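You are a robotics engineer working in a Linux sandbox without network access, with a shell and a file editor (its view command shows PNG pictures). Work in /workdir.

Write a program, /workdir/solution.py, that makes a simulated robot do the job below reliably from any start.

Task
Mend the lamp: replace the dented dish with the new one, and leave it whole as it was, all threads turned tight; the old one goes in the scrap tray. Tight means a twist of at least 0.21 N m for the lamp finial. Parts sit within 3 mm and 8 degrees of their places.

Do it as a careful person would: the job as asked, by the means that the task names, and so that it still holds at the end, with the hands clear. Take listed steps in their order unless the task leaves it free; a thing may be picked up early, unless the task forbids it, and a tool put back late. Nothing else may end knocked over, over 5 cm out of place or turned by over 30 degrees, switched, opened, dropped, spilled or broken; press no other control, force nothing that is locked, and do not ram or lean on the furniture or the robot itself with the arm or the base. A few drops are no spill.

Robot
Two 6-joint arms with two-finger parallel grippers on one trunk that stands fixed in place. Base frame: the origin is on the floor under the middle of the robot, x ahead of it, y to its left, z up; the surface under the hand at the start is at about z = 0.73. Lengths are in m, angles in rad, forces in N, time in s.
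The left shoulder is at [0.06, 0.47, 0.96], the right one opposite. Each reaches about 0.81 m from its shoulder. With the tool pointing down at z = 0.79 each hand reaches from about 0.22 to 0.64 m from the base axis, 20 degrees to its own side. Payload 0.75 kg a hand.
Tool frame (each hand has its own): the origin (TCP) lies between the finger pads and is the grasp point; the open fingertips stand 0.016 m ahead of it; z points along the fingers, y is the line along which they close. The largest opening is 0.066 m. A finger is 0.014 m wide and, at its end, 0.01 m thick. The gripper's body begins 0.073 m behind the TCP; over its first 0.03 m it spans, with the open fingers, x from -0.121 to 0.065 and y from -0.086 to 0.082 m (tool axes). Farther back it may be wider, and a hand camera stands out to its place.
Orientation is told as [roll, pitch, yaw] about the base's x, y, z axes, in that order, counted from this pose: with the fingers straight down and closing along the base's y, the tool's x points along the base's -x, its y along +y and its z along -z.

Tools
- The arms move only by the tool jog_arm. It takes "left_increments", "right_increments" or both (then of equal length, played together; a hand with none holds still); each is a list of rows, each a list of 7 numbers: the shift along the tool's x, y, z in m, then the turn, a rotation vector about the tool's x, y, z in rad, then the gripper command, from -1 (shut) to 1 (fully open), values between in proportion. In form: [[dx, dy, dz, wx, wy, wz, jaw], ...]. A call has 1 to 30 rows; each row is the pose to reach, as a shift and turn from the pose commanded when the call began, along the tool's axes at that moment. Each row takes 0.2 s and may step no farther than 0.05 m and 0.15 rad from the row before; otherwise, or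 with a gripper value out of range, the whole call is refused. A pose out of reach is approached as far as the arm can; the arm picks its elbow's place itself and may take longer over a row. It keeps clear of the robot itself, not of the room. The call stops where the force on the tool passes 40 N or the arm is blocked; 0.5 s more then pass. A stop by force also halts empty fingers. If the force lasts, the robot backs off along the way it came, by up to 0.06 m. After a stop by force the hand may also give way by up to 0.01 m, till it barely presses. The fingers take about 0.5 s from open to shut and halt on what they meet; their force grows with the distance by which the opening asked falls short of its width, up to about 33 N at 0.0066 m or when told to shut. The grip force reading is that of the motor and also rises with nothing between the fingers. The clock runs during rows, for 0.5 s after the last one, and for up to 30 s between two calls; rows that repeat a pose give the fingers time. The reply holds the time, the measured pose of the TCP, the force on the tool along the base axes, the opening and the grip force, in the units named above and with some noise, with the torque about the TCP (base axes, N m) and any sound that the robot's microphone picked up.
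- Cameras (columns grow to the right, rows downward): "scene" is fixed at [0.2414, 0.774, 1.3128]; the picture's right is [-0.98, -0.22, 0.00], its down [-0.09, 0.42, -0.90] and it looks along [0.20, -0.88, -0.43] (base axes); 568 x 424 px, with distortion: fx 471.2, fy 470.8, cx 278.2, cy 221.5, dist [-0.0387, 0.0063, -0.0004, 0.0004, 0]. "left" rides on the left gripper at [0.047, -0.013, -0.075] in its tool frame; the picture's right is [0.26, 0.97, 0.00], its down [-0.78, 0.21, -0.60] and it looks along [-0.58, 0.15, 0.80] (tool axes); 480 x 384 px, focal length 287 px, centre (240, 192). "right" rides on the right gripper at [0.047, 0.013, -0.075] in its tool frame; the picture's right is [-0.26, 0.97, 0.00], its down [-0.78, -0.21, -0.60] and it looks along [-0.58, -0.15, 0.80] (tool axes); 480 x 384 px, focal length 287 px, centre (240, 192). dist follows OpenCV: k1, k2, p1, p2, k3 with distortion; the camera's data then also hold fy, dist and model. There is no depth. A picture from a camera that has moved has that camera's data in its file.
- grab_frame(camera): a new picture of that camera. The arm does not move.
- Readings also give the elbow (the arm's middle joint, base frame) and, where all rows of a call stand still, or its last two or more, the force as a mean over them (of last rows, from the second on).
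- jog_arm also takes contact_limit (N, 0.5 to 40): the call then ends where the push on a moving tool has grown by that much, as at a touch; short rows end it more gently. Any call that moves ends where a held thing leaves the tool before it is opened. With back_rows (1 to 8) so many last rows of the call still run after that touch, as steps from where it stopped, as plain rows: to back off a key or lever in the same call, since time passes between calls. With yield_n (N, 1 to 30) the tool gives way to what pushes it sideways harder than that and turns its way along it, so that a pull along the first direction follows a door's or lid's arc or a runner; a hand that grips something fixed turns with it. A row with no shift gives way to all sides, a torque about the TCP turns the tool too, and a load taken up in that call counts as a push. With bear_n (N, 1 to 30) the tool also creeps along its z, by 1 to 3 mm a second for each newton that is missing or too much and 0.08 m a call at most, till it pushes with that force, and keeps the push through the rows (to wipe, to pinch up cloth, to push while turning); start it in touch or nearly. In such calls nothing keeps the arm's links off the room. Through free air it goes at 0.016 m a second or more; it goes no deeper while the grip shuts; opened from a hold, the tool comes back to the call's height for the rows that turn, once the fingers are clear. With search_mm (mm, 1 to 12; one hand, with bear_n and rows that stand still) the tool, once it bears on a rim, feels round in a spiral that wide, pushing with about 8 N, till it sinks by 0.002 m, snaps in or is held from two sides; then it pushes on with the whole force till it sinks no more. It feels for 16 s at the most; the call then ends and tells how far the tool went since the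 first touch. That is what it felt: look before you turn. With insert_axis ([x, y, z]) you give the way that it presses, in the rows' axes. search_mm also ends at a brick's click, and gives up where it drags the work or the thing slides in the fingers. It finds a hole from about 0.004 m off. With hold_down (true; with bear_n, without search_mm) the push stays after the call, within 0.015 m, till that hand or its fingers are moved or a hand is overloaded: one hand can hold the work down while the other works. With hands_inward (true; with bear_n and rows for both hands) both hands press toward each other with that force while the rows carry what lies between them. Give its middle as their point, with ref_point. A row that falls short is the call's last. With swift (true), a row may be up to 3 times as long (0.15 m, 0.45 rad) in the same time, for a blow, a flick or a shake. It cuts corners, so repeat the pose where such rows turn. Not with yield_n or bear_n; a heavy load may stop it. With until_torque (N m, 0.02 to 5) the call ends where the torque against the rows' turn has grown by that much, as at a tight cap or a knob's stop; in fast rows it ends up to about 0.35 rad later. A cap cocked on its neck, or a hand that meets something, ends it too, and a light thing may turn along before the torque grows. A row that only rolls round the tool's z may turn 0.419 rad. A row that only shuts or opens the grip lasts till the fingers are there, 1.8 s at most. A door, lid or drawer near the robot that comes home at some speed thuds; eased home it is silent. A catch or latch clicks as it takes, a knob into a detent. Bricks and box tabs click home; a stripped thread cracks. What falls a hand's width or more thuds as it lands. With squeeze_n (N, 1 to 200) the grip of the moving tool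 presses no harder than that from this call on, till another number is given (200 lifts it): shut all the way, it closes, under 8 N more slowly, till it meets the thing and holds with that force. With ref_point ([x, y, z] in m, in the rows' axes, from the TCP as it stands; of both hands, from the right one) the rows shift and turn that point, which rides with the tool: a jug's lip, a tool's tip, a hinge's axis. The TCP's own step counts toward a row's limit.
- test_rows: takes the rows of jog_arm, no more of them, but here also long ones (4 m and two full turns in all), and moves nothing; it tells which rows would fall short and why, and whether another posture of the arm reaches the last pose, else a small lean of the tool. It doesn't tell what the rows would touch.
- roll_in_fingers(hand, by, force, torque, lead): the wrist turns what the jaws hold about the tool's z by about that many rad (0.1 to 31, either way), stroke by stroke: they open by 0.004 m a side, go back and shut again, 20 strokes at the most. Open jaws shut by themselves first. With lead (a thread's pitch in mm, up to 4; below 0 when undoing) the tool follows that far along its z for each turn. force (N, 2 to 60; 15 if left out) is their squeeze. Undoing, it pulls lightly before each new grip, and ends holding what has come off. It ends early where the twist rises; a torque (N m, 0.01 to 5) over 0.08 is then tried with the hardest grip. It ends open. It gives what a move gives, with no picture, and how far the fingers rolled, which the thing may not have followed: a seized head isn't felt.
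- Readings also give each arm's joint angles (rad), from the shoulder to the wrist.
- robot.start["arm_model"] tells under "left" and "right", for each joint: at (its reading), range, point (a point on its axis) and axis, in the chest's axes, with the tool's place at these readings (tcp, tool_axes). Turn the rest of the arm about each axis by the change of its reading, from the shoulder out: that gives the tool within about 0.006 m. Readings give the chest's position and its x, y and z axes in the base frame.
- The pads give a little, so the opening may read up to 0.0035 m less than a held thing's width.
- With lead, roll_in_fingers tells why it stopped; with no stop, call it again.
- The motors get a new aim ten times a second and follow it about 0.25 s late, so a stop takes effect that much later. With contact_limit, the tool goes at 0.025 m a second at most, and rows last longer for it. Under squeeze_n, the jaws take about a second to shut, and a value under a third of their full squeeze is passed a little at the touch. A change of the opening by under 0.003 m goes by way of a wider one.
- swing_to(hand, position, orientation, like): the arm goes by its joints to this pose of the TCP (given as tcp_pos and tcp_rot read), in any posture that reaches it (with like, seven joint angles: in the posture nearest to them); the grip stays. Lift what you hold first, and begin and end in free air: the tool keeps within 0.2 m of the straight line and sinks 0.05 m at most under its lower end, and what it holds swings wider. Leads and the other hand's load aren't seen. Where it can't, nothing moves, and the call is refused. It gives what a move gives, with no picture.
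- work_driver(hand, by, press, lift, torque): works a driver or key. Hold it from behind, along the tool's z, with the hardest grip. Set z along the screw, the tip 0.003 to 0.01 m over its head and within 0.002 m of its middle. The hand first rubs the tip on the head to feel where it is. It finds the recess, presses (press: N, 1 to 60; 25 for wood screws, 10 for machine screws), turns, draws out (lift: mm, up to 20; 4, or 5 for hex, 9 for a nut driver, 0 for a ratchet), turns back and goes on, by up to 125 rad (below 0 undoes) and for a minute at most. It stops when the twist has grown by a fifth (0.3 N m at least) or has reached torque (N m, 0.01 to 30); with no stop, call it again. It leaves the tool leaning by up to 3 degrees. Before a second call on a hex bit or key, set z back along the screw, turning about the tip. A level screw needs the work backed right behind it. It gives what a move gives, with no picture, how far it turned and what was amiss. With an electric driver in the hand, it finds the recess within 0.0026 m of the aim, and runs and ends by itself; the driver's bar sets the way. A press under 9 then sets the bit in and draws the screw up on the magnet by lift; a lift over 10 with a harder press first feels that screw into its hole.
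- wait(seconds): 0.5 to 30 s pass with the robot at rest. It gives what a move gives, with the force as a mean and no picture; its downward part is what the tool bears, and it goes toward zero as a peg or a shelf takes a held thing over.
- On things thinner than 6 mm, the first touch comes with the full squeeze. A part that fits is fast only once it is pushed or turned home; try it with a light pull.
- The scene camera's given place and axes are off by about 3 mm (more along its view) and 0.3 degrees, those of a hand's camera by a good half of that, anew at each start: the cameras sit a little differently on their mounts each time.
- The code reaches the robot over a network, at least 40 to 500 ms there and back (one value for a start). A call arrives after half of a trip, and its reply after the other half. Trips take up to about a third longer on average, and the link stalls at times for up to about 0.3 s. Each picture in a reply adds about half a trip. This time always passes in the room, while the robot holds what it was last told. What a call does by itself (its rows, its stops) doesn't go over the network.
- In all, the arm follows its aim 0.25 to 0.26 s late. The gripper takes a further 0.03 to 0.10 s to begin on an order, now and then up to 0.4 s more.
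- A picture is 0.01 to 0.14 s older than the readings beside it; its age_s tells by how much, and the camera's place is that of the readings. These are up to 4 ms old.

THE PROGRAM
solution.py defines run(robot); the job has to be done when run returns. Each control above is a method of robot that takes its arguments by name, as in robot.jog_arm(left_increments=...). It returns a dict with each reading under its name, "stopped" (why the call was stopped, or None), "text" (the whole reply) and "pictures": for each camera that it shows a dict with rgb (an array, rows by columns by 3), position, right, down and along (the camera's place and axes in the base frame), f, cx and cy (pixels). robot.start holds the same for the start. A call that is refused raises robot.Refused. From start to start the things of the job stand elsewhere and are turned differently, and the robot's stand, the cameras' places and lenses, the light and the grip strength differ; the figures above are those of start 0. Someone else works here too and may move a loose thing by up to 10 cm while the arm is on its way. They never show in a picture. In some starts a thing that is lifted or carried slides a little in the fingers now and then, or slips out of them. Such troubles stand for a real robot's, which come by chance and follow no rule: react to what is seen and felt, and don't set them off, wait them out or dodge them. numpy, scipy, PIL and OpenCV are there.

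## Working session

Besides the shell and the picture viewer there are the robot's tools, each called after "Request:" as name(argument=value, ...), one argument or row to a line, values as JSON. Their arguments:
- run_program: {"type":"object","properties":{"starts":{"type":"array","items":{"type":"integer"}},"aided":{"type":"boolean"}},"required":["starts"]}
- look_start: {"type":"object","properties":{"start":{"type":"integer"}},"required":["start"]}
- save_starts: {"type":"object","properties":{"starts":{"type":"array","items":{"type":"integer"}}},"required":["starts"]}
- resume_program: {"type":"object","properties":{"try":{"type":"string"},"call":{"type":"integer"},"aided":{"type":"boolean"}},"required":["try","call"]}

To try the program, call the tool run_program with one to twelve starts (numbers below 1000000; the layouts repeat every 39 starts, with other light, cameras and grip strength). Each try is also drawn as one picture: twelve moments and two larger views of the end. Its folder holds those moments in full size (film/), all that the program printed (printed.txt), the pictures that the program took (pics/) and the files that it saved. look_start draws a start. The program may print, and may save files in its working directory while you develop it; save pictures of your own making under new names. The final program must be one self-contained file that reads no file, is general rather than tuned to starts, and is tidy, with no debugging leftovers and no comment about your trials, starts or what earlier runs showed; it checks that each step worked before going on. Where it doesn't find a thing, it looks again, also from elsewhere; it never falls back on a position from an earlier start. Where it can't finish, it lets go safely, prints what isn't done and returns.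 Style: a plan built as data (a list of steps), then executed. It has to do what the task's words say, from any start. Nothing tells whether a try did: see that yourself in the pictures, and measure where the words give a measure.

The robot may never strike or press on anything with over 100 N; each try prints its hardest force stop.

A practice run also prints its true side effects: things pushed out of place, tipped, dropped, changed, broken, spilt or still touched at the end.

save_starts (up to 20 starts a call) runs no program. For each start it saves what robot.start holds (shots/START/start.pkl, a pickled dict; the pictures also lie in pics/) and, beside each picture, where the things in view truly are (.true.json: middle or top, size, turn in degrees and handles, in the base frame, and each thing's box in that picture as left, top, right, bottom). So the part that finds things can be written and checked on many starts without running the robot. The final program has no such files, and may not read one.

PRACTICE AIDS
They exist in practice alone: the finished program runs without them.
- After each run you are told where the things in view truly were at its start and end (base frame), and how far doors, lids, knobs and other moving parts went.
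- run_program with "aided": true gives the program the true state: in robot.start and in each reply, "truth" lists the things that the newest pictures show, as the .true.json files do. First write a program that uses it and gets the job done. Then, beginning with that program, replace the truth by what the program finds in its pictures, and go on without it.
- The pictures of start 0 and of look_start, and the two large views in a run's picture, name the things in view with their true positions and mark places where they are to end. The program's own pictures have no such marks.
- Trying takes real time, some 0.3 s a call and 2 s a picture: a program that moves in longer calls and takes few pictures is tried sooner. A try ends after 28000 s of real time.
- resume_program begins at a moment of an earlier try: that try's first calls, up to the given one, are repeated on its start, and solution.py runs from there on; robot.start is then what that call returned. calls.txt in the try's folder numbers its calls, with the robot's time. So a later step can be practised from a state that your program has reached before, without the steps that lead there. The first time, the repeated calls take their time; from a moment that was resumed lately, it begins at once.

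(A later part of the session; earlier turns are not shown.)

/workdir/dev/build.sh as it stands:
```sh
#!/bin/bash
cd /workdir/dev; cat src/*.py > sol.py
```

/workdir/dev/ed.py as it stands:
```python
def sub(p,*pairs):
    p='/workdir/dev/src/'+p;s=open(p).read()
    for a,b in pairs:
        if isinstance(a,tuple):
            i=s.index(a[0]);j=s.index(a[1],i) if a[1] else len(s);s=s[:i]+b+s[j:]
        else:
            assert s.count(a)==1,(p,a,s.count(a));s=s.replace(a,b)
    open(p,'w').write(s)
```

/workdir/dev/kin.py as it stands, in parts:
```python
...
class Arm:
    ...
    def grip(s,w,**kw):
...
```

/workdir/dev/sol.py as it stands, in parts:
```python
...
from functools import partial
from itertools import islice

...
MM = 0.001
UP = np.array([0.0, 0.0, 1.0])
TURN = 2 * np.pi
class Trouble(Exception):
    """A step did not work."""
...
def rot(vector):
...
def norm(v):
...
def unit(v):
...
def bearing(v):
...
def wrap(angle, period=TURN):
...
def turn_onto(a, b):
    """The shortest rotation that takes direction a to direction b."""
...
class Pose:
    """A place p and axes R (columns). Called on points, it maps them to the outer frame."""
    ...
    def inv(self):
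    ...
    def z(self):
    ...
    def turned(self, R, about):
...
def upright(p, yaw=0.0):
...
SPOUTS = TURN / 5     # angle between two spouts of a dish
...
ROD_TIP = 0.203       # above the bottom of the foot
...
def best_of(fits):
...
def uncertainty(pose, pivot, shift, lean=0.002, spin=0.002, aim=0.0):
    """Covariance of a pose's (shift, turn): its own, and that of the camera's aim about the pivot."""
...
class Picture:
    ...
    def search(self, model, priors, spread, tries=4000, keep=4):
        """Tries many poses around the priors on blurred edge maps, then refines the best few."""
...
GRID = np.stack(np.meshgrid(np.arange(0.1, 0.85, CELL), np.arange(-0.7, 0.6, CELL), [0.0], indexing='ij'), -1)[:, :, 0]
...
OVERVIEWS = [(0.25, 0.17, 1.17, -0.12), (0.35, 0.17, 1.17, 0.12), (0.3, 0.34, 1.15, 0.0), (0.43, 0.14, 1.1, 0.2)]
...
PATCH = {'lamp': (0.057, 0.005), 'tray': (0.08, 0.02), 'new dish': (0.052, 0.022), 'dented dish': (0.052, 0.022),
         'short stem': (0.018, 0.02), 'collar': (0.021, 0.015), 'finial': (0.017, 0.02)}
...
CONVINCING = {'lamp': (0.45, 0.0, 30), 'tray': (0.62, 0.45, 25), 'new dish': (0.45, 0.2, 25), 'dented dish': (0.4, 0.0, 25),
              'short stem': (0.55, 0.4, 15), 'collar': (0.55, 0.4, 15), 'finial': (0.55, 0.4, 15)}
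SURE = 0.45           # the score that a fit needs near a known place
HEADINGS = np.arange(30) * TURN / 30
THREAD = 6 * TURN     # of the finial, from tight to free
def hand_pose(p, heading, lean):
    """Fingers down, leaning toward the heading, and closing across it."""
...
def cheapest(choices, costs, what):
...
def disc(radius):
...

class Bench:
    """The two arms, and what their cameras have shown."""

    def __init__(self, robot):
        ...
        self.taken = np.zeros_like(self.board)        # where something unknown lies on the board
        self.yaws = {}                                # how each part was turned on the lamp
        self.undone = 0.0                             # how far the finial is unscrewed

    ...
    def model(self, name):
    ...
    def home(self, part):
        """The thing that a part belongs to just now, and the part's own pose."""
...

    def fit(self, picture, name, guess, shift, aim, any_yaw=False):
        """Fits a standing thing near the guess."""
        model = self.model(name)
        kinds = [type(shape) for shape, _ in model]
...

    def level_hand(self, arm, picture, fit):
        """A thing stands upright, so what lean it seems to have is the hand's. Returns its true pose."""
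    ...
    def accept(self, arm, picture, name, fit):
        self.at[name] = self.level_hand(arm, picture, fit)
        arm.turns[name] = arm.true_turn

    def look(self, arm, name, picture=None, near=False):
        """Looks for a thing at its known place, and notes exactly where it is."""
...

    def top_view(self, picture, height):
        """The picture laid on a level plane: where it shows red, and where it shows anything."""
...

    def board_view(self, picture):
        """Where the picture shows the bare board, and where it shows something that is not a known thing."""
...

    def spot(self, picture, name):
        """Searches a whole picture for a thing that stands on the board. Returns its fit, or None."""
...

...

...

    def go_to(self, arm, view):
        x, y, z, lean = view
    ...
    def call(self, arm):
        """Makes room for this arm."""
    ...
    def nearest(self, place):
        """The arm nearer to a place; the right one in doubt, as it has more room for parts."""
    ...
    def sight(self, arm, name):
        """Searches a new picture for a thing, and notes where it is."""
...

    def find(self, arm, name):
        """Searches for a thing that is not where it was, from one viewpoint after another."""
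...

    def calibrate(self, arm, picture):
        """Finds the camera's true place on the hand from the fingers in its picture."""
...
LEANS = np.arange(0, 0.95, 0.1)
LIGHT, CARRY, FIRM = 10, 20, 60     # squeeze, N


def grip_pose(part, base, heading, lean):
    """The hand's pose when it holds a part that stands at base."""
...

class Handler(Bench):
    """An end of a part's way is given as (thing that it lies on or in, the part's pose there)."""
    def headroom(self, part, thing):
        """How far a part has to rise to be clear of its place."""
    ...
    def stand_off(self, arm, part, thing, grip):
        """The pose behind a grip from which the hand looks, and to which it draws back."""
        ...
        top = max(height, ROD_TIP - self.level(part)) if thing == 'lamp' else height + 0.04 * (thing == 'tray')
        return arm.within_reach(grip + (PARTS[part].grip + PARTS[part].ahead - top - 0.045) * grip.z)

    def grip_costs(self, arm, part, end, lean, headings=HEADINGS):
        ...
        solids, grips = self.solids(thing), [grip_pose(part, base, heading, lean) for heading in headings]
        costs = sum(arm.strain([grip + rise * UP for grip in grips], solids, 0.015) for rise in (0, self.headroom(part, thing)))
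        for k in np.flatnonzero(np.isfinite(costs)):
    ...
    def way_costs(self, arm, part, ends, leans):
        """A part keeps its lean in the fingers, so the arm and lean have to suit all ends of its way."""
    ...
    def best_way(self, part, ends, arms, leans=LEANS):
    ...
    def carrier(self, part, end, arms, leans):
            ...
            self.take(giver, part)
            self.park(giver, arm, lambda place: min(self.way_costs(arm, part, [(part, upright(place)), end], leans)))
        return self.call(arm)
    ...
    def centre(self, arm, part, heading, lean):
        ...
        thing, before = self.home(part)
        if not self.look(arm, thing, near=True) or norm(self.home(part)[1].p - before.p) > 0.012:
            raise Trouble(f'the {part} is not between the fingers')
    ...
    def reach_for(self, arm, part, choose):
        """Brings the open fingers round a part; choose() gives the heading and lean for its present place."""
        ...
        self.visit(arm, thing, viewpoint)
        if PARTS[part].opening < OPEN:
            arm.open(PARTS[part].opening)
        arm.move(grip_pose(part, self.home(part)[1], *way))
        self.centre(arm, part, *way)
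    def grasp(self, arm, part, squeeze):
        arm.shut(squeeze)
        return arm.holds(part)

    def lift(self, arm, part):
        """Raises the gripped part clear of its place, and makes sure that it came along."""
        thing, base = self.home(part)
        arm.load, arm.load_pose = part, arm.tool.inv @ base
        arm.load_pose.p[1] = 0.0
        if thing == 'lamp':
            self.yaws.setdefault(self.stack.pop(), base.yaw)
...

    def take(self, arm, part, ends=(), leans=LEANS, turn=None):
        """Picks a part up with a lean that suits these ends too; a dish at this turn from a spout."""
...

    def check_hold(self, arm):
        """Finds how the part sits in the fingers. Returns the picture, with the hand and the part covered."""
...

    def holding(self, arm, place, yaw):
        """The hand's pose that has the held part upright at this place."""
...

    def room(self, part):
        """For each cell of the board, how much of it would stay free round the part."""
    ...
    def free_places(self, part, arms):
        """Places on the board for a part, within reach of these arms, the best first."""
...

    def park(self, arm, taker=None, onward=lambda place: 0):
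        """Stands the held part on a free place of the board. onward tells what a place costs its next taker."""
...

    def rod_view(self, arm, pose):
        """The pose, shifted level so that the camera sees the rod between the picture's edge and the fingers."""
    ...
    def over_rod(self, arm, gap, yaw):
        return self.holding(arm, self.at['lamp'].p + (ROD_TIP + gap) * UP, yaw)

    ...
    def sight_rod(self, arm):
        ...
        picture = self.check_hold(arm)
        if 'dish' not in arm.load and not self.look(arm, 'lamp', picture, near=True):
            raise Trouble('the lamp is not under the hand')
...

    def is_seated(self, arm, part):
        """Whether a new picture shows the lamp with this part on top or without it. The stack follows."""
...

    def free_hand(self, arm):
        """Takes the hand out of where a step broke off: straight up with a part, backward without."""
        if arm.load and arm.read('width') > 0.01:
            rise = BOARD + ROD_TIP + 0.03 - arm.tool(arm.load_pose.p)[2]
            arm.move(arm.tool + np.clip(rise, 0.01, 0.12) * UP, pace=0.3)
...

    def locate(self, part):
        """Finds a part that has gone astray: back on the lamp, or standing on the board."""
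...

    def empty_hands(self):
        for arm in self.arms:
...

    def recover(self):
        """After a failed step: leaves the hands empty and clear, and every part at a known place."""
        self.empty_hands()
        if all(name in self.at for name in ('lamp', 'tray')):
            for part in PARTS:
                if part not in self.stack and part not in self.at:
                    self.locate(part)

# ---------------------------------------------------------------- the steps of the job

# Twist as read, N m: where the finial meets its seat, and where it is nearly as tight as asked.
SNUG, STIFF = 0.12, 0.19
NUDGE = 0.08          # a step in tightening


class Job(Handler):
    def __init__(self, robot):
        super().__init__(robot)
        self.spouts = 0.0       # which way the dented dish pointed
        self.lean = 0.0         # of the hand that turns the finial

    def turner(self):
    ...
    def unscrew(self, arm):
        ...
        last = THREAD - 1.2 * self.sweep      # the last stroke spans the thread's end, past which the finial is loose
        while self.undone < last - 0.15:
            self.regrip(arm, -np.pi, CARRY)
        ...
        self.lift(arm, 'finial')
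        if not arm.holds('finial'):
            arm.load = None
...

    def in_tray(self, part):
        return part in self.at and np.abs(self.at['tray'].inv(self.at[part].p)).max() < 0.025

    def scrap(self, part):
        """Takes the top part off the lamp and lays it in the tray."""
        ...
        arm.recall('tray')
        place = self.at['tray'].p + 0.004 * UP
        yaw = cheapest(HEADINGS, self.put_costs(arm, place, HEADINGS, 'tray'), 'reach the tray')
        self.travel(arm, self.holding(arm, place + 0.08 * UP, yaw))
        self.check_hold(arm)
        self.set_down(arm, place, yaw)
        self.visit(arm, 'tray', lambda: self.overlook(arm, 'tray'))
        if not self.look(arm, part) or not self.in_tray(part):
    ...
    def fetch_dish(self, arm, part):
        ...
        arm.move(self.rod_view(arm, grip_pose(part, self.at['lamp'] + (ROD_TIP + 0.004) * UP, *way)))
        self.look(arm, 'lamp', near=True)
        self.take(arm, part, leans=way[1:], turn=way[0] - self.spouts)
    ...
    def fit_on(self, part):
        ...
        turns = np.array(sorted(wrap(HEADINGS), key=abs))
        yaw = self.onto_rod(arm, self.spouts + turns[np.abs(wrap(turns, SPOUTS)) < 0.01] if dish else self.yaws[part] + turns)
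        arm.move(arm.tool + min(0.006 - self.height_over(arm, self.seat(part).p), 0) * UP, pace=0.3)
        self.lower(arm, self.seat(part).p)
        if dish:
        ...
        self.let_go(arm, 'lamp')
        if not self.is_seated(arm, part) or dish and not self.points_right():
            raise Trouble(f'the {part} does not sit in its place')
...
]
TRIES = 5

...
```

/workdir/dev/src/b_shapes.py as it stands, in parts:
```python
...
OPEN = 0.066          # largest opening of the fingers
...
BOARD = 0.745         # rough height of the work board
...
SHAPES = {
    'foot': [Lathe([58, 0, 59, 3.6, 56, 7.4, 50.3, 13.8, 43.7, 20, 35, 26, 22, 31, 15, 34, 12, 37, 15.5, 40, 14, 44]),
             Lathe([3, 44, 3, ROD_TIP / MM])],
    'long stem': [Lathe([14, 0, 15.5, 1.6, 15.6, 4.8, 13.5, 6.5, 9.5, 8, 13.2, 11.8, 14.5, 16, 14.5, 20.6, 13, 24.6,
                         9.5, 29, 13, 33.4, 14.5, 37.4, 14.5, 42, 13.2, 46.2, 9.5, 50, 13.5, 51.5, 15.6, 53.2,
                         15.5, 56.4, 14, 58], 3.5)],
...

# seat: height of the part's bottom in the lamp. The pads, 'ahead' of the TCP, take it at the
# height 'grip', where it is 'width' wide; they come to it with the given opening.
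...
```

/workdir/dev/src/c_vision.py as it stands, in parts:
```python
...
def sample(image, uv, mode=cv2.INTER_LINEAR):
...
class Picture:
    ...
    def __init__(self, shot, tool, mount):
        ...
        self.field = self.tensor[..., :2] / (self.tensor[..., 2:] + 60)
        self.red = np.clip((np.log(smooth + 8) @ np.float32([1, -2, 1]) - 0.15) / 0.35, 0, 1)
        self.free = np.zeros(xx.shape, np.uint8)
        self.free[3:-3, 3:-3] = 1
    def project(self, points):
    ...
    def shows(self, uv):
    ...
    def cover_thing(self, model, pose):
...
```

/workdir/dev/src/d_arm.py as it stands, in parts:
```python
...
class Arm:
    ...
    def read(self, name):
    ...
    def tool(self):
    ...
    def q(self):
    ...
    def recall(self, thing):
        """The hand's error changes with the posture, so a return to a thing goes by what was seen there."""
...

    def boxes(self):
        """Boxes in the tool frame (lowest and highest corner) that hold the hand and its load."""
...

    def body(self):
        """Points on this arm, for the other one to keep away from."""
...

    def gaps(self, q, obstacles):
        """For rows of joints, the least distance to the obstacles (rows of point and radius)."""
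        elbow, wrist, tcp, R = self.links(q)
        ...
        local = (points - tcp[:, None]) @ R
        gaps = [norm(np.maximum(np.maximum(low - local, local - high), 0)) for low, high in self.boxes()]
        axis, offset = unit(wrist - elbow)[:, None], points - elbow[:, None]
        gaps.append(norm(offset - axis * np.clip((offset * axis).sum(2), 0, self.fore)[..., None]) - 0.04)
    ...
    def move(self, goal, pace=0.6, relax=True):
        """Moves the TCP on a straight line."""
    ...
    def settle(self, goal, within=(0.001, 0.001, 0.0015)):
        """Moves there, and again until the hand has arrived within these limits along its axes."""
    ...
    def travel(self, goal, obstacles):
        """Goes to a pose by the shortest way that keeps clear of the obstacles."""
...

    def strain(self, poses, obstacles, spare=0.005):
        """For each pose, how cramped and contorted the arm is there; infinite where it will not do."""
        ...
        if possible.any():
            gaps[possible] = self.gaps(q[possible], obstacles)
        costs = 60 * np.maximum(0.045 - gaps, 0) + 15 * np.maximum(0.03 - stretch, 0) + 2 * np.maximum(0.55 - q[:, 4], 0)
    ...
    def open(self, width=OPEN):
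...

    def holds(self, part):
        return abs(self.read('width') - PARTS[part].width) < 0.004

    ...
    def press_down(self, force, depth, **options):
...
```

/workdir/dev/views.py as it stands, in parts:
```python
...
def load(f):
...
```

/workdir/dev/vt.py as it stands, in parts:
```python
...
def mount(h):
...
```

View /workdir/dev/s.png

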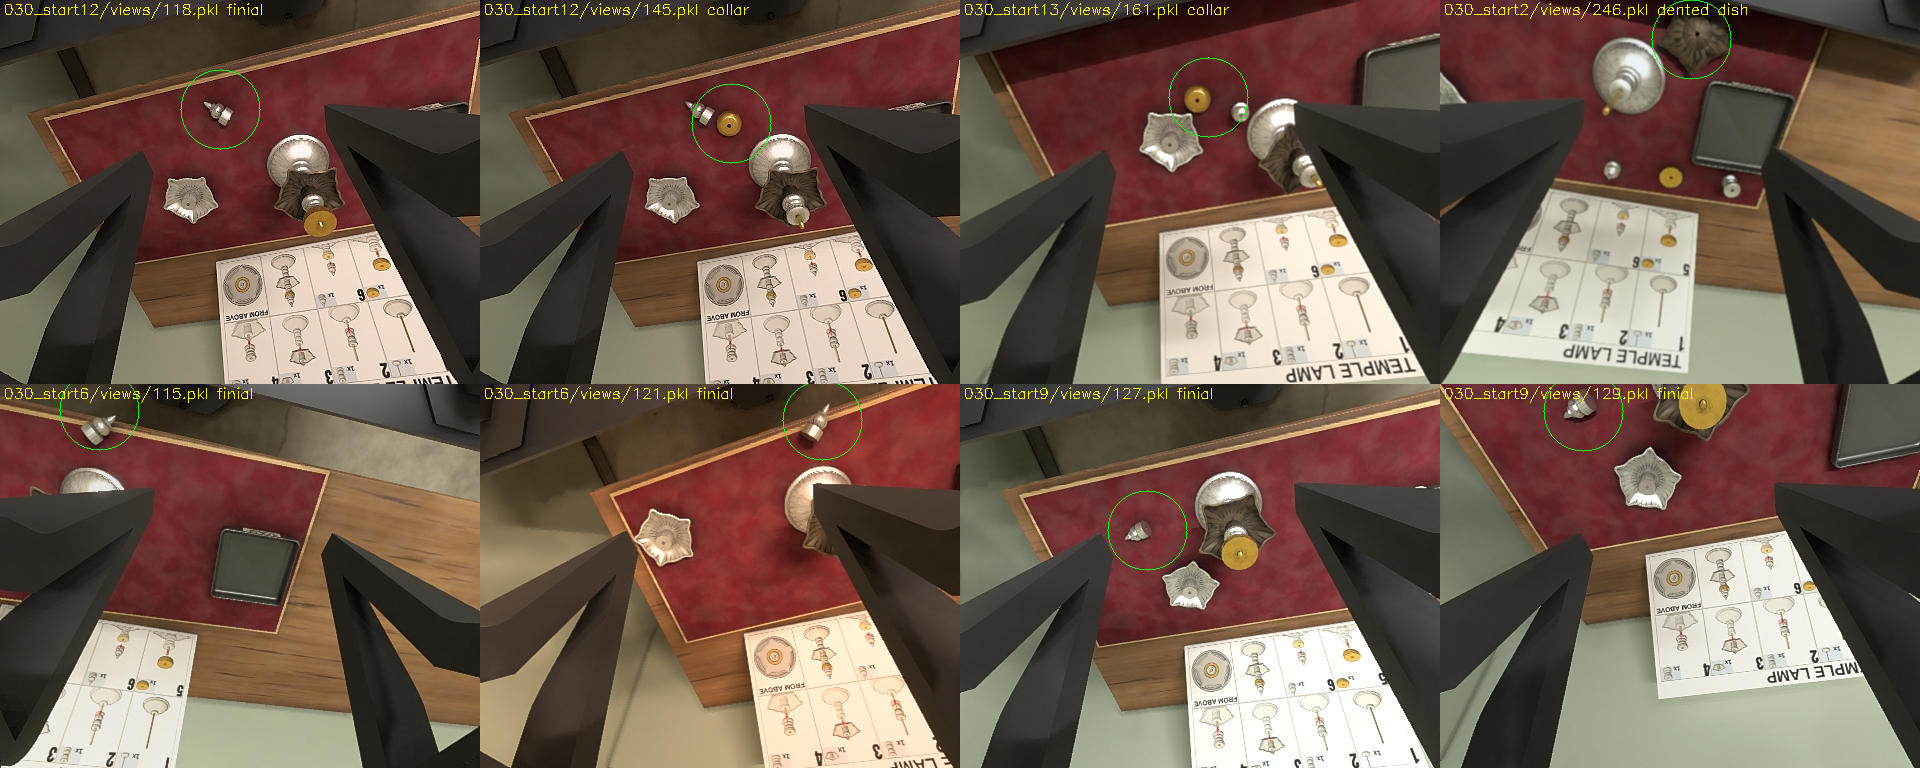

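```bash
cd /workdir/dev; PYTHONPATH=. python - <<'EOF'
from ed import sub
sub('b_shapes.py',(("# seat: height of the part's bottom",None),'''# The pads, 'ahead' of the TCP, take a part at the height 'level', where it is 'width' wide;
# they come to it with the given opening.
Grip = namedtuple('Grip', 'level ahead width opening')
# seat: height of the part's bottom in the lamp; tilts: those at which it rests after a fall;
# grip and fallen_grip: how it is taken when it stands, and when it does not.
Part = namedtuple('Part', 'seat height tilts grip fallen_grip', defaults=[None] * 3)
DISH = Part(0.102, 0.040, [np.pi], Grip(0.037, 0.0, 0.0265, 0.052), Grip(0.001, 0.0135, 0.042, 0.052))
PARTS = {
    'foot': Part(0.0, 0.044),
    'long stem': Part(0.044, 0.058),
    'dented dish': DISH,
    'new dish': DISH,
    'short stem': Part(0.142, 0.036, [np.pi / 2], Grip(0.032, -0.006, 0.0296, OPEN), Grip(0.018, 0.009, 0.0285, 0.046)),
    'collar': Part(0.178, 0.018, [np.pi / 2, np.pi], Grip(0.014, 0.007, 0.0425, OPEN), Grip(0.012, 0.009, 0.0425, 0.058)),
    'finial': Part(0.196, 0.052, [1.745], Grip(0.010, 0.010, 0.0283, OPEN), Grip(0.011, 0.010, 0.0283, 0.044)),
}


def model_of(name):
    """A model is a list of (shape, height of its bottom)."""
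    return [(shape, 0.0) for shape in SHAPES[name]]


def cloud_of(model):
    points = np.vstack([shape.cloud + level * UP for shape, level in model])
    return points[np.unique(np.round(points / 0.012), axis=0, return_index=True)[1]]


def fallen(pose):
    return pose.z[2] < 0.97


def middle(part, pose):
    return pose(PARTS[part].height / 2 * UP)


def lowest(part, pose):
    return min(pose(shape.cloud)[:, 2].min() for shape in SHAPES[part])


def resting(part, R):
    """The pose of a part with these axes that lies on the origin of a level plane."""
    pose = Pose(R=R)
    return pose + -np.r_[middle(part, pose)[:2], lowest(part, pose)]


def fallen_poses(part, place):
    """All the ways in which a part may lie at a place."""
    poses = []
    for tilt in PARTS[part].tilts:
        yaws = np.arange(12) * TURN / 12 if tilt < 3 else np.arange(15) * TURN / 15 if 'dish' in part else [0.0]
        poses += [upright(place, yaw) @ resting(part, rot([0, tilt, 0])) for yaw in yaws]
    return poses


'''))
sub('c_vision.py',("        self.red = np.clip((np.log(smooth + 8) @ np.float32([1, -2, 1]) - 0.15) / 0.35, 0, 1)\n",
"        self.colour = np.log(smooth + 8)\n        self.red = np.clip((self.colour @ np.float32([1, -2, 1]) - 0.15) / 0.35, 0, 1)\n"))
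EOF
cat > /tmp/t.py <<'EOF'
import sys,glob,time;sys.path.insert(0,'/workdir/dev')
from views import *
np.set_printoptions(precision=1,suppress=True,linewidth=200)
def ring_mean(image,seen,inner,outer):
    k=disc(outer).copy()
    if inner:
        d=disc(inner);m=(len(k)-len(d))//2;k[m:m+len(d),m:m+len(d)]-=d
    return cv2.filter2D(image*seen[...,None],-1,k).reshape(image.shape)/(cv2.filter2D(seen,-1,k)+1e-3)[...,None],cv2.filter2D(seen,-1,k)/k.sum()
def odd(job,P,name):
    radius,height=PATCH[name]
    for n,pose in job.at.items():
        if n not in('tray',name) and not(name=='collar' and 'dish' in n): P.cover_thing(job.model(n),pose)
    uv=P.project(GRID+(BOARD+.014)*UP)
    col=np.log(sample(cv2.blur(np.exp(P.colour),(3,3)),uv)+15);seen=P.shows(uv).astype('f4')
    a,wa=ring_mean(col,seen,0,.01);b,wb=ring_mean(col,seen,.025,.04);c,_=ring_mean(col**2,seen,.025,.04)
    L=norm(a-b)/(np.sqrt(np.maximum(c-b*b,0).sum(2))+.4)*wa*(wb>.3)*(a[...,1]>b[...,1]-.2)
    return L*cv2.dilate(job.board,np.uint8(disc(.05)))
for f in sorted(glob.glob('runs/030_*/views/*.pkl')):
    v,P,job,t=load(f)
    if not t or t['centre'][2]>.8 or 'dish' in v['tag']: continue
    if not P.shows(P.project(np.array([t['centre']])))[0]: continue
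    job.at.pop(v['tag'],None)
    L=odd(job,P,v['tag']);o=[]
    for _ in range(6):
        p=GRID.reshape(-1,3)[L.argmax()];o.append('%.2f%s'%(L.max(),'*' if norm(p[:2]-t['centre'][:2])<.035 else ''));L[norm(GRID-p)<.035]=0
    print(f[5:],v['tag'],t['tilt'],*o)
EOF
bash build.sh; cd ..; python /tmp/t.py
```

```text
030_start12/views/118.pkl finial 100 2.39* 0.86 0.83 0.80 0.79 0.78
030_start12/views/145.pkl collar 180 2.18 1.57* 1.08 0.97 0.84 0.84
030_start13/views/129.pkl finial 0 1.81* 0.82 0.72 0.65 0.62 0.59
030_start13/views/135.pkl finial 0 2.56* 1.19 1.17 1.13 0.87 0.73
030_start13/views/161.pkl collar 180 1.62* 1.13 0.97 0.86 0.80 0.78
030_start15/views/148.pkl finial 0 2.99* 1.29 1.07 0.89 0.87 0.84
030_start15/views/150.pkl finial 0 3.04* 1.33 0.97 0.89 0.89 0.78
030_start15/views/189.pkl collar 0 1.53* 0.73 0.70 0.69 0.68 0.66
030_start15/views/192.pkl collar 0 1.76* 1.06 0.91 0.89 0.87 0.82
030_start15/views/194.pkl collar 0 1.59* 1.07 0.89 0.89 0.88 0.70
030_start15/views/238.pkl short stem 0 1.87* 1.34 1.14 0.91 0.87 0.84
030_start15/views/240.pkl short stem 0 2.37* 1.30 1.04 0.90 0.79 0.77
030_start2/views/125.pkl finial 0 2.83* 0.99 0.91 0.85 0.81 0.79
030_start2/views/127.pkl finial 0 3.06* 1.13 0.85 0.79 0.70 0.69
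030_start2/views/132.pkl finial 0 2.66* 0.93 0.80 0.78 0.70 0.68
030_start2/views/170.pkl collar 0 1.93* 1.57 1.01 0.88 0.86 0.81
030_start2/views/172.pkl collar 0 1.77* 1.00 0.88 0.72 0.70 0.70
030_start2/views/213.pkl short stem 0 1.98* 1.51 1.16 0.99 0.89 0.85
030_start2/views/215.pkl short stem 0 2.36* 1.10 0.86 0.79 0.70 0.69
030_start6/views/115.pkl finial 100 1.41* 0.91 0.87 0.83 0.81 0.81
030_start6/views/121.pkl finial 100 1.50* 0.92 0.83 0.81 0.79 0.74
030_start9/views/127.pkl finial 100 2.58* 0.85 0.81 0.80 0.80 0.77
030_start9/views/129.pkl finial 100 2.59* 0.91 0.71 0.65 0.63 0.62
```

```bash
cd /workdir/dev; PYTHONPATH=. python - <<'EOF'
from ed import sub
sub('b_shapes.py',("Grip(0.001, 0.0135, 0.042, 0.052)","Grip(0.001, 0.012, 0.042, 0.056)"),("Grip(0.018, 0.009, 0.0285, 0.046)","Grip(0.018, 0.009, 0.0285, 0.049)"),
("Grip(0.012, 0.009, 0.0425, 0.058)","Grip(0.009, 0.009, 0.0425, 0.061)"),("Grip(0.011, 0.010, 0.0283, 0.044)","Grip(0.011, 0.010, 0.0283, 0.047)"))
sub('c_vision.py',("        self.colour = np.log(smooth + 8)\n        self.red = np.clip((self.colour @ np.float32([1, -2, 1]) - 0.15) / 0.35, 0, 1)\n",
"        self.red = np.clip((np.log(smooth + 8) @ np.float32([1, -2, 1]) - 0.15) / 0.35, 0, 1)\n        self.colour = np.log(cv2.blur(smooth, (3, 3)) + 23)\n"))
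sub('d_arm.py',
(("    def boxes(self):","    def body"),'''    def boxes(self, width=None):
        """Boxes in the tool frame (lowest and highest corner) that hold the hand, from the fingertips back."""
        half = (width or self.read('width')) / 2
        return np.array([[[-0.009, -half - 0.012, 0.0], [0.009, half + 0.012, 0.016]],
                         [[-0.018, -half - 0.02, -0.03], [0.018, half + 0.02, 0.0]],
                         [[-0.03, -half - 0.03, -0.073], [0.03, half + 0.03, -0.03]],
                         [[-0.121, -0.088, -0.14], [0.067, 0.088, -0.073]],
                         [[-0.05, -0.05, -0.24], [0.05, 0.05, -0.14]]])

'''),
('''    def gaps(self, q, obstacles):
        """For rows of joints, the least distance to the obstacles (rows of point and radius)."""''',
'''    def gaps(self, q, obstacles, width=None):
        """For rows of joints, the least distance to the obstacles (rows of point and radius).
        Fingers that are set round a part, with this width, need less room than on the way."""'''),
("for low, high in self.boxes()]\n        axis,","for low, high in self.boxes(width)]\n        gaps[:2] = [gap + (0.01 if width else -0.004) for gap in gaps[:2]]\n        axis,"),
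("def strain(self, poses, obstacles, spare=0.005):","def strain(self, poses, obstacles, spare=0.005, width=None):"),
("self.gaps(q[possible], obstacles)","self.gaps(q[possible], obstacles, width)"),
('''    def holds(self, part):
        return abs(self.read('width') - PARTS[part].width) < 0.004''','''    def holds(self, grip):
        return abs(self.read('width') - grip.width) < 0.004'''),
)
sub('e_job.py',
("'short stem': (0.55, 0.4, 15), 'collar': (0.55, 0.4, 15), 'finial': (0.55, 0.4, 15)}","'short stem': (0.5, -1, 15), 'collar': (0.5, -1, 15), 'finial': (0.5, -1, 15)}"),
("class Bench:",'''def ring_sum(image, inner, outer):
    return cv2.filter2D(image, -1, disc(outer)) - (inner > 0) * cv2.filter2D(image, -1, disc(inner))


class Bench:'''),
("        self.yaws = {} ","        self.astray = set()                           # parts that have had a fall, and may lie any way\n        self.yaws = {} "),
('''    def fit(self, picture, name, guess, shift, aim, any_yaw=False):
        """Fits a standing thing near the guess."""
''','''    def fit(self, picture, name, guess, shift, aim, any_way=False):
        """Fits a thing near the guess; with any_way, however it may be turned."""
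        if any_way and name in self.astray:
            place = np.r_[middle(name, guess)[:2], lowest(name, guess)]
            stands = self.fit_standing(picture, name, upright(place), shift, aim, True)
            lies = self.fit_fallen(picture, name, fallen_poses(name, place), shift, aim)
            return lies if fallen(lies.pose) and lies.merit > 1.05 * stands.merit else stands
        if fallen(guess):
            return self.fit_fallen(picture, name, [guess], shift, aim)
        return self.fit_standing(picture, name, guess, shift, aim, any_way)

    def fit_fallen(self, picture, part, guesses, shift, aim):
        half = Pose(PARTS[part].height / 2 * UP)
        priors = [guess @ half for guess in guesses]
        spread = uncertainty(priors[0], picture.tool.p, shift, 0.12, 0.15, aim)
        fit = picture.search([(shape, -half.p[2]) for shape in SHAPES[part]], priors, spread, keep=8)
        return fit._replace(pose=fit.pose @ half.inv)

    def fit_standing(self, picture, name, guess, shift, aim, any_yaw):
'''),
('''        self.at[name] = self.level_hand(arm, picture, fit)
''','''        self.at[name] = fit.pose if fallen(fit.pose) else self.level_hand(arm, picture, fit)
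'''),
(("    def look(self","    def top_view"),'''    def look(self, arm, name, picture=None, scopes=(NEAR, WIDE)):
        """Looks for a thing at its known place, in ever wider scopes, and notes exactly where it is."""
        picture, fits = picture or arm.picture(), []
        for shift, aim, any_way in scopes:
            fits.append(self.fit(picture, name, self.at[name], [shift, shift, min(shift, 0.006)], aim, any_way))
            if fits[-1].score > SURE and fits[-1].count >= 40:
                break
        else:
            fits = [fit for fit in fits if fit.score > FAIR and fit.merit > 40]
        if fits:
            self.accept(arm, picture, name, best_of(fits))
        return bool(fits)

    def look_again(self, arm, name, picture=None):
        return self.look(arm, name, picture, (SAME, NEAR, WIDE))

'''),
("SURE = 0.45           # the score that a fit needs near a known place\n",'''SURE, FAIR = 0.45, 0.36     # the score of a fit near a known place that ends the search, and the least that will do
# Scopes of such a fit: how far the thing may have shifted, how far the hand's aim may be off, and whether it may have turned.
SAME, NEAR, WIDE = (0.003, 0.012, False), (0.012, 0.035, False), (0.02, 0.035, True)
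'''),
(("    def spot(self","    def go_to"),'''    def patches(self, picture, name):
        """How much each cell looks like the place of a large thing: not red, but with red all round."""
        radius, height = PATCH[name]
        red, seen = self.top_view(picture, BOARD + height)

        def share(image, inner, outer):
            return ring_sum(image * seen, inner, outer) / (ring_sum(seen, inner, outer) + 0.1 * disc(outer).sum())

        likely = share(1 - red, 0, 0.85 * radius) * share(red, 1.15 * radius, 1.15 * radius + 0.02)
        for other, pose in self.at.items():
            if other not in (name, 'tray') and name != 'tray':
                likely[norm((GRID - pose.p)[..., :2]) < PATCH[other][0]] = 0
        return likely

    def specks(self, picture, part):
        """How much each cell looks like the place of a small part: unlike all round it, and no darker.
        Other things are left out, unless the part would show in them."""
        for name, pose in self.at.items():
            if name not in (part, 'tray') and not (part == 'collar' and 'dish' in name):
                picture.cover_thing(self.model(name), pose)
        uv = picture.project(GRID + (BOARD + PATCH[part][1]) * UP)
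        colour, seen = sample(picture.colour, uv), picture.shows(uv).astype(np.float32)

        def mean(image, inner, outer):
            return ring_sum(image * seen[..., None], inner, outer) / (ring_sum(seen, inner, outer) + 0.001)[..., None]

        inside, around = mean(colour, 0, 0.01), mean(colour, 0.025, 0.04)
        mottle = np.sqrt(np.maximum(mean(colour ** 2, 0.025, 0.04) - around ** 2, 0).sum(2))
        likely = 0.2 * norm(inside - around) / (mottle + 0.4) * (inside[..., 1] > around[..., 1] - 0.2)
        likely *= ring_sum(seen, 0, 0.01) / disc(0.01).sum() * (ring_sum(seen, 0.025, 0.04) > 0.2 * disc(0.04).sum())
        return likely * cv2.dilate(self.board, np.uint8(disc(0.06)))

    def spot(self, picture, name):
        """Searches a whole picture for a thing on the board. Returns its fit, or None."""
        radius = PATCH[name][0]
        likely = self.patches(picture, name) if radius > 0.03 else self.specks(picture, name)
        fits = []
        for _ in range(3):
            place = GRID.reshape(-1, 3)[likely.argmax()]
            if likely.max() < 0.2:
                break
            likely[norm(GRID - place) < max(radius, 0.035)] = 0
            fit = self.fit(picture, name, upright(place + BOARD * UP), [0.008, 0.008, 0.006], 0.035, any_way=True)
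            if all(np.greater((fit.score, fit.on_red, fit.merit), CONVINCING[name])):
                fits.append(fit)
        return best_of(fits) if fits else None

    def overlook(self, arm, name):
        """A pose from which the hand's camera has the whole of a low thing in view."""
        place = self.at[name].p if name == 'tray' else middle(name, self.at[name])
        aim = arm.mount((0.18 + 1.1 * PATCH[name][0]) * unit(np.array([0, -0.28, 1])))
        hands = [hand_pose([0, 0, 0], heading, lean) for lean in (0.0, 0.2, 0.4) for heading in HEADINGS]
        poses = [hand + (place - hand(aim)) for hand in hands]
        costs = arm.strain(poses, self.solids()) + 3 * (1 + np.array([hand.z[2] for hand in hands]))
        others = self.solids(name)[:, :3]
        for k in np.flatnonzero(np.isfinite(costs)):
            sight_line = np.linspace(place, poses[k](arm.mount.p), 10)[2:]
            costs[k] += 100 * max(0.04 - norm(sight_line[:, None] - others).min(), 0)
        return cheapest(poses, costs, f'look at the {name}')

'''),
(("    def find(self","    def calibrate"),'''    def inspect(self, arm, part):
        """Takes a close look at a part that may lie any way. If it is not there, its place is unknown."""
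        try:
            self.travel(self.call(arm), self.overlook(arm, part))
            if self.look(arm, part, scopes=[WIDE]):
                return True
        except Trouble as trouble:
            print(f'Could not inspect the {part}: {trouble}')
        del self.at[part]
        return False

    def find(self, arm, name):
        """Searches for a thing that is not where it was, from one viewpoint after another."""
        for seeker, view in [(arm, None), *product((arm, self.other(arm)), OVERVIEWS)]:
            if view:
                self.go_to(self.call(seeker), view)
            if self.sight(seeker, name):
                if name not in self.astray or self.inspect(self.nearest(self.at[name].p), name):
                    self.call(arm)
                    return
        raise Trouble(f'the {name} is nowhere to be seen')

'''),
)
sub('a_geom.py',("from itertools import islice","from itertools import islice, product"))
sub('f_handle.py',
(("def grip_pose(","class Handler"),'''def grip_of(part, base):
    by_hub = 'dish' in part and base.z[2] > 0
    return PARTS[part].fallen_grip if fallen(base) and not by_hub else PARTS[part].grip


def grip_pose(part, base, heading, lean):
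    """The hand's pose when it holds a part that is at base, with the fingertips clear of what it lies on."""
    level, ahead, _, _ = grip_of(part, base)
    pose = hand_pose(base((level + 0.005 * np.sin(lean) * (not fallen(base))) * UP), heading, lean)
    if fallen(base):
        room = pose.p[2] - lowest(part, base) - 0.0015 - 0.007 * abs(np.sin(lean))
        ahead = max(ahead, 0.016 - room / np.cos(lean))
    return pose + -ahead * pose.z


def beyond_leans(lean):
    return lean - np.clip(lean, *LOW_LEANS)


'''),
("LIGHT, CARRY, FIRM =","LOW_LEANS = (-0.52, 0.85)           # how far the hand can lean back and forward just over the board\nRIGHTS_ITSELF = 0.55                # a part let go with up to this tilt rocks upright\nLIGHT, CARRY, FIRM ="),
("(PARTS[part].grip + PARTS[part].ahead - top - 0.045)","(PARTS[part].grip.level + PARTS[part].grip.ahead - top - 0.045)"),
("        costs = sum(arm.strain([grip + rise * UP for grip in grips], solids, 0.015) for rise in (0, self.headroom(part, thing)))",
"        costs = sum(arm.strain([grip + rise * UP for grip in grips], solids, 0.015, grip_of(part, base).opening)\n                    for rise in (0, self.headroom(part, thing)))"),
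("self.park(giver, arm, lambda place: min(self.way_costs(arm, part, [(part, upright(place)), end], leans)))",
 "self.park(giver, arm, lambda bases: min(self.way_costs(arm, part, [(part, bases[0]), end], leans)))"),
("if not self.look(arm, thing, near=True) or","if not self.look_again(arm, thing) or"),
('''        if PARTS[part].opening < OPEN:
            arm.open(PARTS[part].opening)
        arm.move(grip_pose(part, self.home(part)[1], *way))''','''        base = self.home(part)[1]
        if grip_of(part, base).opening < OPEN:
            arm.open(grip_of(part, base).opening)
        arm.move(grip_pose(part, base, *way))'''),
("        return arm.holds(part)","        return arm.holds(grip_of(part, self.home(part)[1]))"),
('''        arm.load, arm.load_pose = part, arm.tool.inv @ base
        arm.load_pose.p[1] = 0.0
''','''        held, centred = arm.tool.inv @ base, np.array([1, 0, 1])
        arm.load, arm.load_pose = part, Pose(held.p * centred, turn_onto(held.z, unit(held.z * centred)) @ held.R)
'''),
(("    def take(self","    def check_hold"),'''    def pick(self, arm, part, choose):
        self.reach_for(arm, part, choose)
        if not self.grasp(arm, part, CARRY):
            raise Trouble(f'the fingers did not shut on the {part}')
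        self.lift(arm, part)

    def take(self, arm, part, ends=(), leans=LEANS, turn=None):
        """Picks a part up with a lean that suits these ends too; a dish at this turn from a spout."""
        def choose():
            if fallen(self.home(part)[1]) and part != 'dented dish':
                raise Trouble(f'the {part} does not stand upright')
            lean = self.best_way(part, [self.home(part), *ends], [arm], leans)[1]
            headings = HEADINGS if turn is None else self.at[part].yaw + turn + SPOUTS * np.arange(5)
            return cheapest(headings, self.grip_costs(arm, part, self.home(part), lean, headings), f'take the {part}'), lean

        self.pick(arm, part, choose)

'''),
(("    def holding(self","    def room"),'''    def holding(self, arm, base):
        """The hand's pose that has the held part at base."""
        return base @ arm.load_pose.inv

    def bases_at(self, arm, place):
        """The poses, one for each yaw, in which the held part can be let go at a place: as near to upright as
        the hand can lean, or else lying."""
        axis = arm.load_pose.z
        lean = np.arctan2(-axis[0], -axis[2])
        tilt = beyond_leans(lean)
        if abs(tilt) > RIGHTS_ITSELF:
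            tilt = np.sign(lean) * PARTS[arm.load].tilts[0]
            tilt += beyond_leans(lean - tilt)
        base = resting(arm.load, rot(tilt * arm.load_pose.R[1]))
        return [upright(place, yaw) @ base for yaw in HEADINGS[::2]]

    def put_costs(self, arm, bases, ignore=None):
        solids = self.solids(ignore)
        return sum(arm.strain([self.holding(arm, base + rise * UP) for base in bases], solids) for rise in (0, 0.08))

    def height_over(self, arm, base):
        return lowest(arm.load, arm.tool @ arm.load_pose) - lowest(arm.load, base)

    def let_go(self, arm, thing):
        """Opens the fingers and draws them back from the part."""
        part, arm.load = arm.load, None
        arm.open(PARTS[part].grip.opening)
        arm.move(self.stand_off(arm, part, thing, arm.tool))
        if PARTS[part].grip.opening < OPEN:
            arm.open()

    def lower(self, arm, base):
        """Lowers the held part until it rests, which has to be at about the height of base."""
        for _ in range(2):
            arm.press_down(3, max(self.height_over(arm, base), 0) + 0.014)
            if self.height_over(arm, base) < 0.004:
                break
        if abs(self.height_over(arm, base)) > 0.01:
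            raise Trouble(f'the {arm.load} ends {self.height_over(arm, base):.3f} m above its place')

    def set_down(self, arm, base):
        """Puts the held part on what is below it, at about base."""
        part = arm.load
        arm.settle(self.holding(arm, base + 0.014 * UP), 0.003)
        self.lower(arm, base)
        self.at[part] = Pose(arm.tool(arm.load_pose.p), base.R)
        self.let_go(arm, part)
        if not (self.inspect(arm, part) if fallen(base) else self.look_again(arm, part)):
            self.at.pop(part, None)
            raise Trouble(f'the {part} is not where it was put')

'''),
(("    def park(self","    def rod_view"),'''    def park(self, arm, taker=None, onward=lambda bases: 0):
        """Puts the held part on a free place of the board. onward tells what the poses there cost its next taker."""
        part = arm.load
        for _ in range(5):
            choices, costs = [], []
            for cost, place in self.free_places(part, {arm, taker or arm}):
                if cost < min(costs, default=np.inf):
                    bases = self.bases_at(arm, place)
                    choices += [(place, base) for base in bases]
                    costs += list(cost + self.put_costs(arm, bases) + onward(bases))
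            place, base = cheapest(choices, costs, f'put the {part} down')
            self.travel(arm, self.holding(arm, base + 0.08 * UP))
            bare, other = self.board_view(self.check_hold(arm))
            away = norm((GRID - place)[..., :2])
            self.taken = np.where(away < 0.12, np.maximum(self.taken, other) * (1 - bare), self.taken)
            if self.room(part).flat[away.argmin()] >= 0.015:
                return self.set_down(arm, base)
        raise Trouble(f'there is no room for the {part}')

    def turnovers(self, arm, part, base, leans=np.linspace(*LOW_LEANS, 9)):
        """The headings and leans for taking a fallen part, and their costs. These count the tilt with which
        the part would be put down again: little enough to right itself, or else no more than lying."""
        headings = HEADINGS[::2] if abs(base.z[2]) > 0.97 else bearing(base.z) + np.array([0, np.pi])
        tilts = np.arctan2(norm(base.z[:2]) * np.cos(headings - bearing(base.z)), base.z[2])
        costs = []
        for lean in leans:
            left = np.abs(beyond_leans(wrap(tilts + lean)))
            price = np.where(left < RIGHTS_ITSELF, 30 * np.maximum(left - 0.35, 0), 12 + 30 * np.maximum(left - 1.75, 0))
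            costs += list(price + self.grip_costs(arm, part, (part, base), lean, headings))
        return [(heading, lean) for lean in leans for heading in headings], costs

    def stand_up(self, part):
        """Takes a fallen part with the hand leaning one way, and puts it down with the hand leaning the other way.
        A part that is upside down first comes onto its side."""
        def onward(bases):
            if bases[0].z[2] > np.cos(RIGHTS_ITSELF + 0.01):
                return 0
            return np.array([min(self.turnovers(arm, part, base, LOW_LEANS)[1]) for base in bases]) - 5

        for _ in range(4):
            if not fallen(self.at[part]):
                return
            if 'dish' in part and self.at[part].z[2] < 0:
                break
            costs = [min(self.turnovers(arm, part, self.at[part])[1]) for arm in self.arms]
            arm = self.call(cheapest(self.arms, costs, f'get at the {part}'))
            self.pick(arm, part, lambda: cheapest(*self.turnovers(arm, part, self.at[part]), f'get at the {part}'))
            self.park(arm, onward=onward)
        if fallen(self.at[part]):
            raise Trouble(f'the {part} cannot be stood up')

'''),
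("return self.holding(arm, self.at['lamp'].p + (ROD_TIP + gap) * UP, yaw)","return self.holding(arm, upright(self.at['lamp'].p + (ROD_TIP + gap) * UP, yaw))"),
("not self.look(arm, 'lamp', picture, near=True)","not self.look_again(arm, 'lamp', picture)"),
(("    def is_seated(self","    def free_hand"),'''    def check_top(self, arm, part):
        """Sets the stack by whether a new picture shows the lamp with this part on top or without it.
        Tells whether the lamp could be made out."""
        picture, before, fits = arm.picture(), self.stack, []
        below = [name for name in self.stack if name != part]
        for self.stack in (below, below + [part]):
            fits.append(self.fit(picture, 'lamp', self.at['lamp'], [0.006, 0.006, 0.004], 0.025, 'dish' in part))
        seated = bool(fits[1].merit > fits[0].merit)
        self.stack = below + [part] * seated if fits[seated].score > FAIR else before
        if fits[seated].score > SURE:
            self.accept(arm, picture, 'lamp', fits[seated])
        return fits[seated].score > FAIR

'''),
("rise = BOARD + ROD_TIP + 0.03 - arm.tool(arm.load_pose.p)[2]","rise = BOARD + ROD_TIP + 0.03 - lowest(arm.load, arm.tool @ arm.load_pose)"),
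(("    def locate(self","    def empty_hands"),'''    def review_top(self, part):
        """Goes to see whether this part is on top of the lamp."""
        arm = self.call(self.nearest(self.at['lamp'].p))
        arm.recall('lamp')
        for _ in range(3):
            seat = self.seat(part)
            lean = self.best_way(part, [('lamp', seat)], [arm])[1]
            heading = cheapest(HEADINGS, self.grip_costs(arm, part, ('lamp', seat), lean), 'look at the lamp')
            self.travel(arm, self.stand_off(arm, part, 'lamp', grip_pose(part, seat, heading, lean)))
            if self.check_top(arm, part):
                return
            self.find(arm, 'lamp')
        raise Trouble('the lamp cannot be made out')

    def missing(self):
        return [part for part in PARTS if part not in self.stack and part not in self.at]

'''),
(("    def recover(self",None),'''    def recover(self):
        """After a failed step: leaves the hands empty and clear, and every part at a known place. A part that
        went astray may have slid back onto the lamp, and its top one may have fallen off."""
        self.empty_hands()
        if not self.board.any():
            return
        top = PARTS[self.stack[-1]]
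        nexts = [part for part in self.missing() if abs(PARTS[part].seat - top.seat - top.height) < MM]
        if nexts or top.grip:
            self.review_top((nexts or self.stack)[-1])
        for part in self.missing():
            self.astray.add(part)
            self.find(self.nearest(self.at['lamp'].p), part)
        for part in sorted(self.astray & set(self.at)):
            if part != 'dented dish' or self.at[part].z[2] > 0 and not self.in_tray(part):
                self.stand_up(part)

    def in_tray(self, part):
        return part in self.at and all(np.abs(self.at['tray'].inv(middle(part, self.at[part]))) < [0.025, 0.025, 0.04])

'''),
)
sub('g_steps.py',
("if not arm.holds('finial'):","if not arm.holds(PARTS['finial'].grip):"),
("while self.undone < last - 0.15:","while self.undone < last - 0.2 * self.sweep:"),
(("    def in_tray(self","    def scrap"),""),
('''        place = self.at['tray'].p + 0.004 * UP
        yaw = cheapest(HEADINGS, self.put_costs(arm, place, HEADINGS, 'tray'), 'reach the tray')
        self.travel(arm, self.holding(arm, place + 0.08 * UP, yaw))
        self.check_hold(arm)
        self.set_down(arm, place, yaw)
''','''        bases = self.bases_at(arm, self.at['tray'].p + 0.004 * UP)
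        base = cheapest(bases, self.put_costs(arm, bases, 'tray'), 'reach the tray')
        self.travel(arm, self.holding(arm, base + 0.08 * UP))
        self.check_hold(arm)
        self.set_down(arm, base)
'''),
("self.look(arm, 'lamp', near=True)","self.look_again(arm, 'lamp')"),
("else self.yaws[part] + turns)","else self.yaws.get(part, 0.0) + turns)"),
("self.height_over(arm, self.seat(part).p), 0) * UP, pace=0.3)\n        self.lower(arm, self.seat(part).p)","self.height_over(arm, self.seat(part)), 0) * UP, pace=0.3)\n        self.lower(arm, self.seat(part))"),
("        if not self.is_seated(arm, part) or dish","        self.check_top(arm, part)\n        if part not in self.stack or dish"),
("TRIES = 5","TRIES = 7"),
)
EOF
bash build.sh; grep -n "near=True\|is_seated\|\.opening\|any_yaw" sol.py
cat > /tmp/t2.py <<'EOF'
import sys,glob,time;sys.path.insert(0,'/workdir/dev')
from views import *
np.set_printoptions(precision=1,suppress=True,linewidth=200)
for f in sorted(glob.glob(sys.argv[1]))[int(sys.argv[2])::2]:
    v,P,job,t=load(f);part=v['tag']
    if part=='before' or part in job.stack: continue
    T=v['truth'][N.get(part,part)]
    if T['centre'][2]>.8 and t: continue
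    vis=bool(t) and P.shows(P.project(np.array([t['centre']])))[0]
    job.at.pop(part,None);job.astray={part};t0=time.time()
    fit=job.spot(P,part)
    if vis or fit: print(f[5:],part,T['tilt'],'vis' if vis else 'hidden',fit and 's%.2f r%.2f m%.0f n%d tilt %.0f err %s'%(fit.score,fit.on_red,fit.merit,fit.count,np.degrees(np.arccos(fit.pose.z[2])),(middle(part,fit.pose)-T['centre'])*1000),'%.0fs'%(time.time()-t0),flush=True)
EOF
cd ..; (OMP_NUM_THREADS=1 python /tmp/t2.py 'runs/030_*/views/*.pkl' 0 > /tmp/o0 & OMP_NUM_THREADS=1 python /tmp/t2.py 'runs/030_*/views/*.pkl' 1 >/tmp/o1; wait); sort /tmp/o0 /tmp/o1
```

```text
845:    def fit_standing(self, picture, name, guess, shift, aim, any_yaw):
849:        yaws = np.arange(6) * period / 6 if any_yaw and period else [0.0]
1087:        costs = sum(arm.strain([grip + rise * UP for grip in grips], solids, 0.015, grip_of(part, base).opening)
1142:        if grip_of(part, base).opening < OPEN:
1143:            arm.open(grip_of(part, base).opening)
1224:        arm.open(PARTS[part].grip.opening)
1226:        if PARTS[part].grip.opening < OPEN:
030_start12/views/118.pkl finial 100 vis s0.66 r0.68 m48 n62 tilt 97 err [-1.3 -8.1 -0.1] 1s
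030_start12/views/145.pkl collar 180 vis s0.75 r0.69 m33 n36 tilt 179 err [-1.1 -5.3 -1.4] 2s
030_start13/views/129.pkl finial 0 vis None 1s
030_start13/views/135.pkl finial 0 vis s0.56 r0.49 m42 n69 tilt 1 err [  2.5 -18.6   2.2] 3s
030_start13/views/158.pkl collar 180 hidden s0.57 r0.00 m15 n47 tilt 101 err [299.5 241.8  14.1] 1s
030_start13/views/161.pkl collar 180 vis s0.71 r0.65 m36 n47 tilt 1 err [ -2.8 -18.6  -1.6] 1s
030_start13/views/163.pkl collar 180 hidden s0.56 r0.24 m17 n38 tilt 83 err [ 71.6 -94.9  12.7] 1s
030_start15/views/148.pkl finial 0 vis s0.56 r0.46 m37 n63 tilt 0 err [  5.3 -13.2   1. ] 2s
030_start15/views/150.pkl finial 0 vis s0.55 r0.47 m40 n69 tilt 0 err [-2.  -8.8  0.1] 3s
030_start15/views/189.pkl collar 0 vis s0.74 r0.58 m34 n45 tilt 0 err [-9.1  8.  -2.2] 1s
030_start15/views/192.pkl collar 0 vis s0.77 r0.62 m38 n47 tilt 0 err [  7.4 -10.5  -0.2] 2s
030_start15/views/194.pkl collar 0 vis s0.79 r0.67 m42 n49 tilt 0 err [ 0.8 -6.6 -1.8] 1s
030_start15/views/238.pkl short stem 0 vis s0.66 r0.54 m45 n61 tilt 0 err [  6.  -12.4  -1.2] 3s
030_start15/views/240.pkl short stem 0 vis s0.67 r0.51 m48 n65 tilt 0 err [-3.3 -8.8 -0.9] 3s
030_start2/views/125.pkl finial 0 vis s0.54 r0.50 m39 n66 tilt 0 err [ 9.3 20.7  1.2] 1s
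030_start2/views/127.pkl finial 0 vis s0.54 r0.52 m42 n69 tilt 1 err [7.2 7.1 1.9] 2s
030_start2/views/132.pkl finial 0 vis s0.64 r0.52 m44 n63 tilt 0 err [14.1 -6.4  3.7] 1s
030_start2/views/170.pkl collar 0 vis s0.79 r0.60 m39 n47 tilt 0 err [ 1.2 19.   1. ] 3s
030_start2/views/172.pkl collar 0 vis s0.84 r0.69 m45 n49 tilt 1 err [-2.   5.3 -0.3] 2s
030_start2/views/213.pkl short stem 0 vis s0.58 r0.44 m41 n67 tilt 0 err [-5.8 21.2  0.7] 4s
030_start2/views/215.pkl short stem 0 vis s0.71 r0.49 m48 n64 tilt 0 err [-9.8  7.1 -0.7] 2s
030_start2/views/246.pkl dented dish 180 vis s0.54 r0.27 m31 n65 tilt 179 err [-9.5  3.5 -0.2] 4s
030_start2/views/253.pkl dented dish 180 hidden s0.61 r0.32 m51 n103 tilt 3 err [ 166.8 -403.7    1.5] 4s
030_start2/views/283.pkl new dish 0 vis s0.63 r0.52 m84 n137 tilt 1 err [  8.1 -17.8  12.1] 4s
030_start2/views/285.pkl new dish 0 vis s0.67 r0.49 m72 n114 tilt 0 err [11.4 -2.2  5.7] 4s
030_start6/views/115.pkl finial 100 vis s0.66 r0.28 m35 n61 tilt 103 err [20.   3.1 -2.6] 1s
030_start6/views/117.pkl finial 100 hidden s0.57 r0.60 m15 n21 tilt 105 err [ 229.6 -138.7    3.2] 2s
030_start6/views/121.pkl finial 100 vis None 1s
030_start9/views/127.pkl finial 100 vis s0.65 r0.49 m44 n59 tilt 97 err [ -0.8 -24.2   3.2] 1s
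030_start9/views/129.pkl finial 100 vis s0.69 r0.51 m48 n60 tilt 99 err [-7.2 -8.1  0.5] 1s
```

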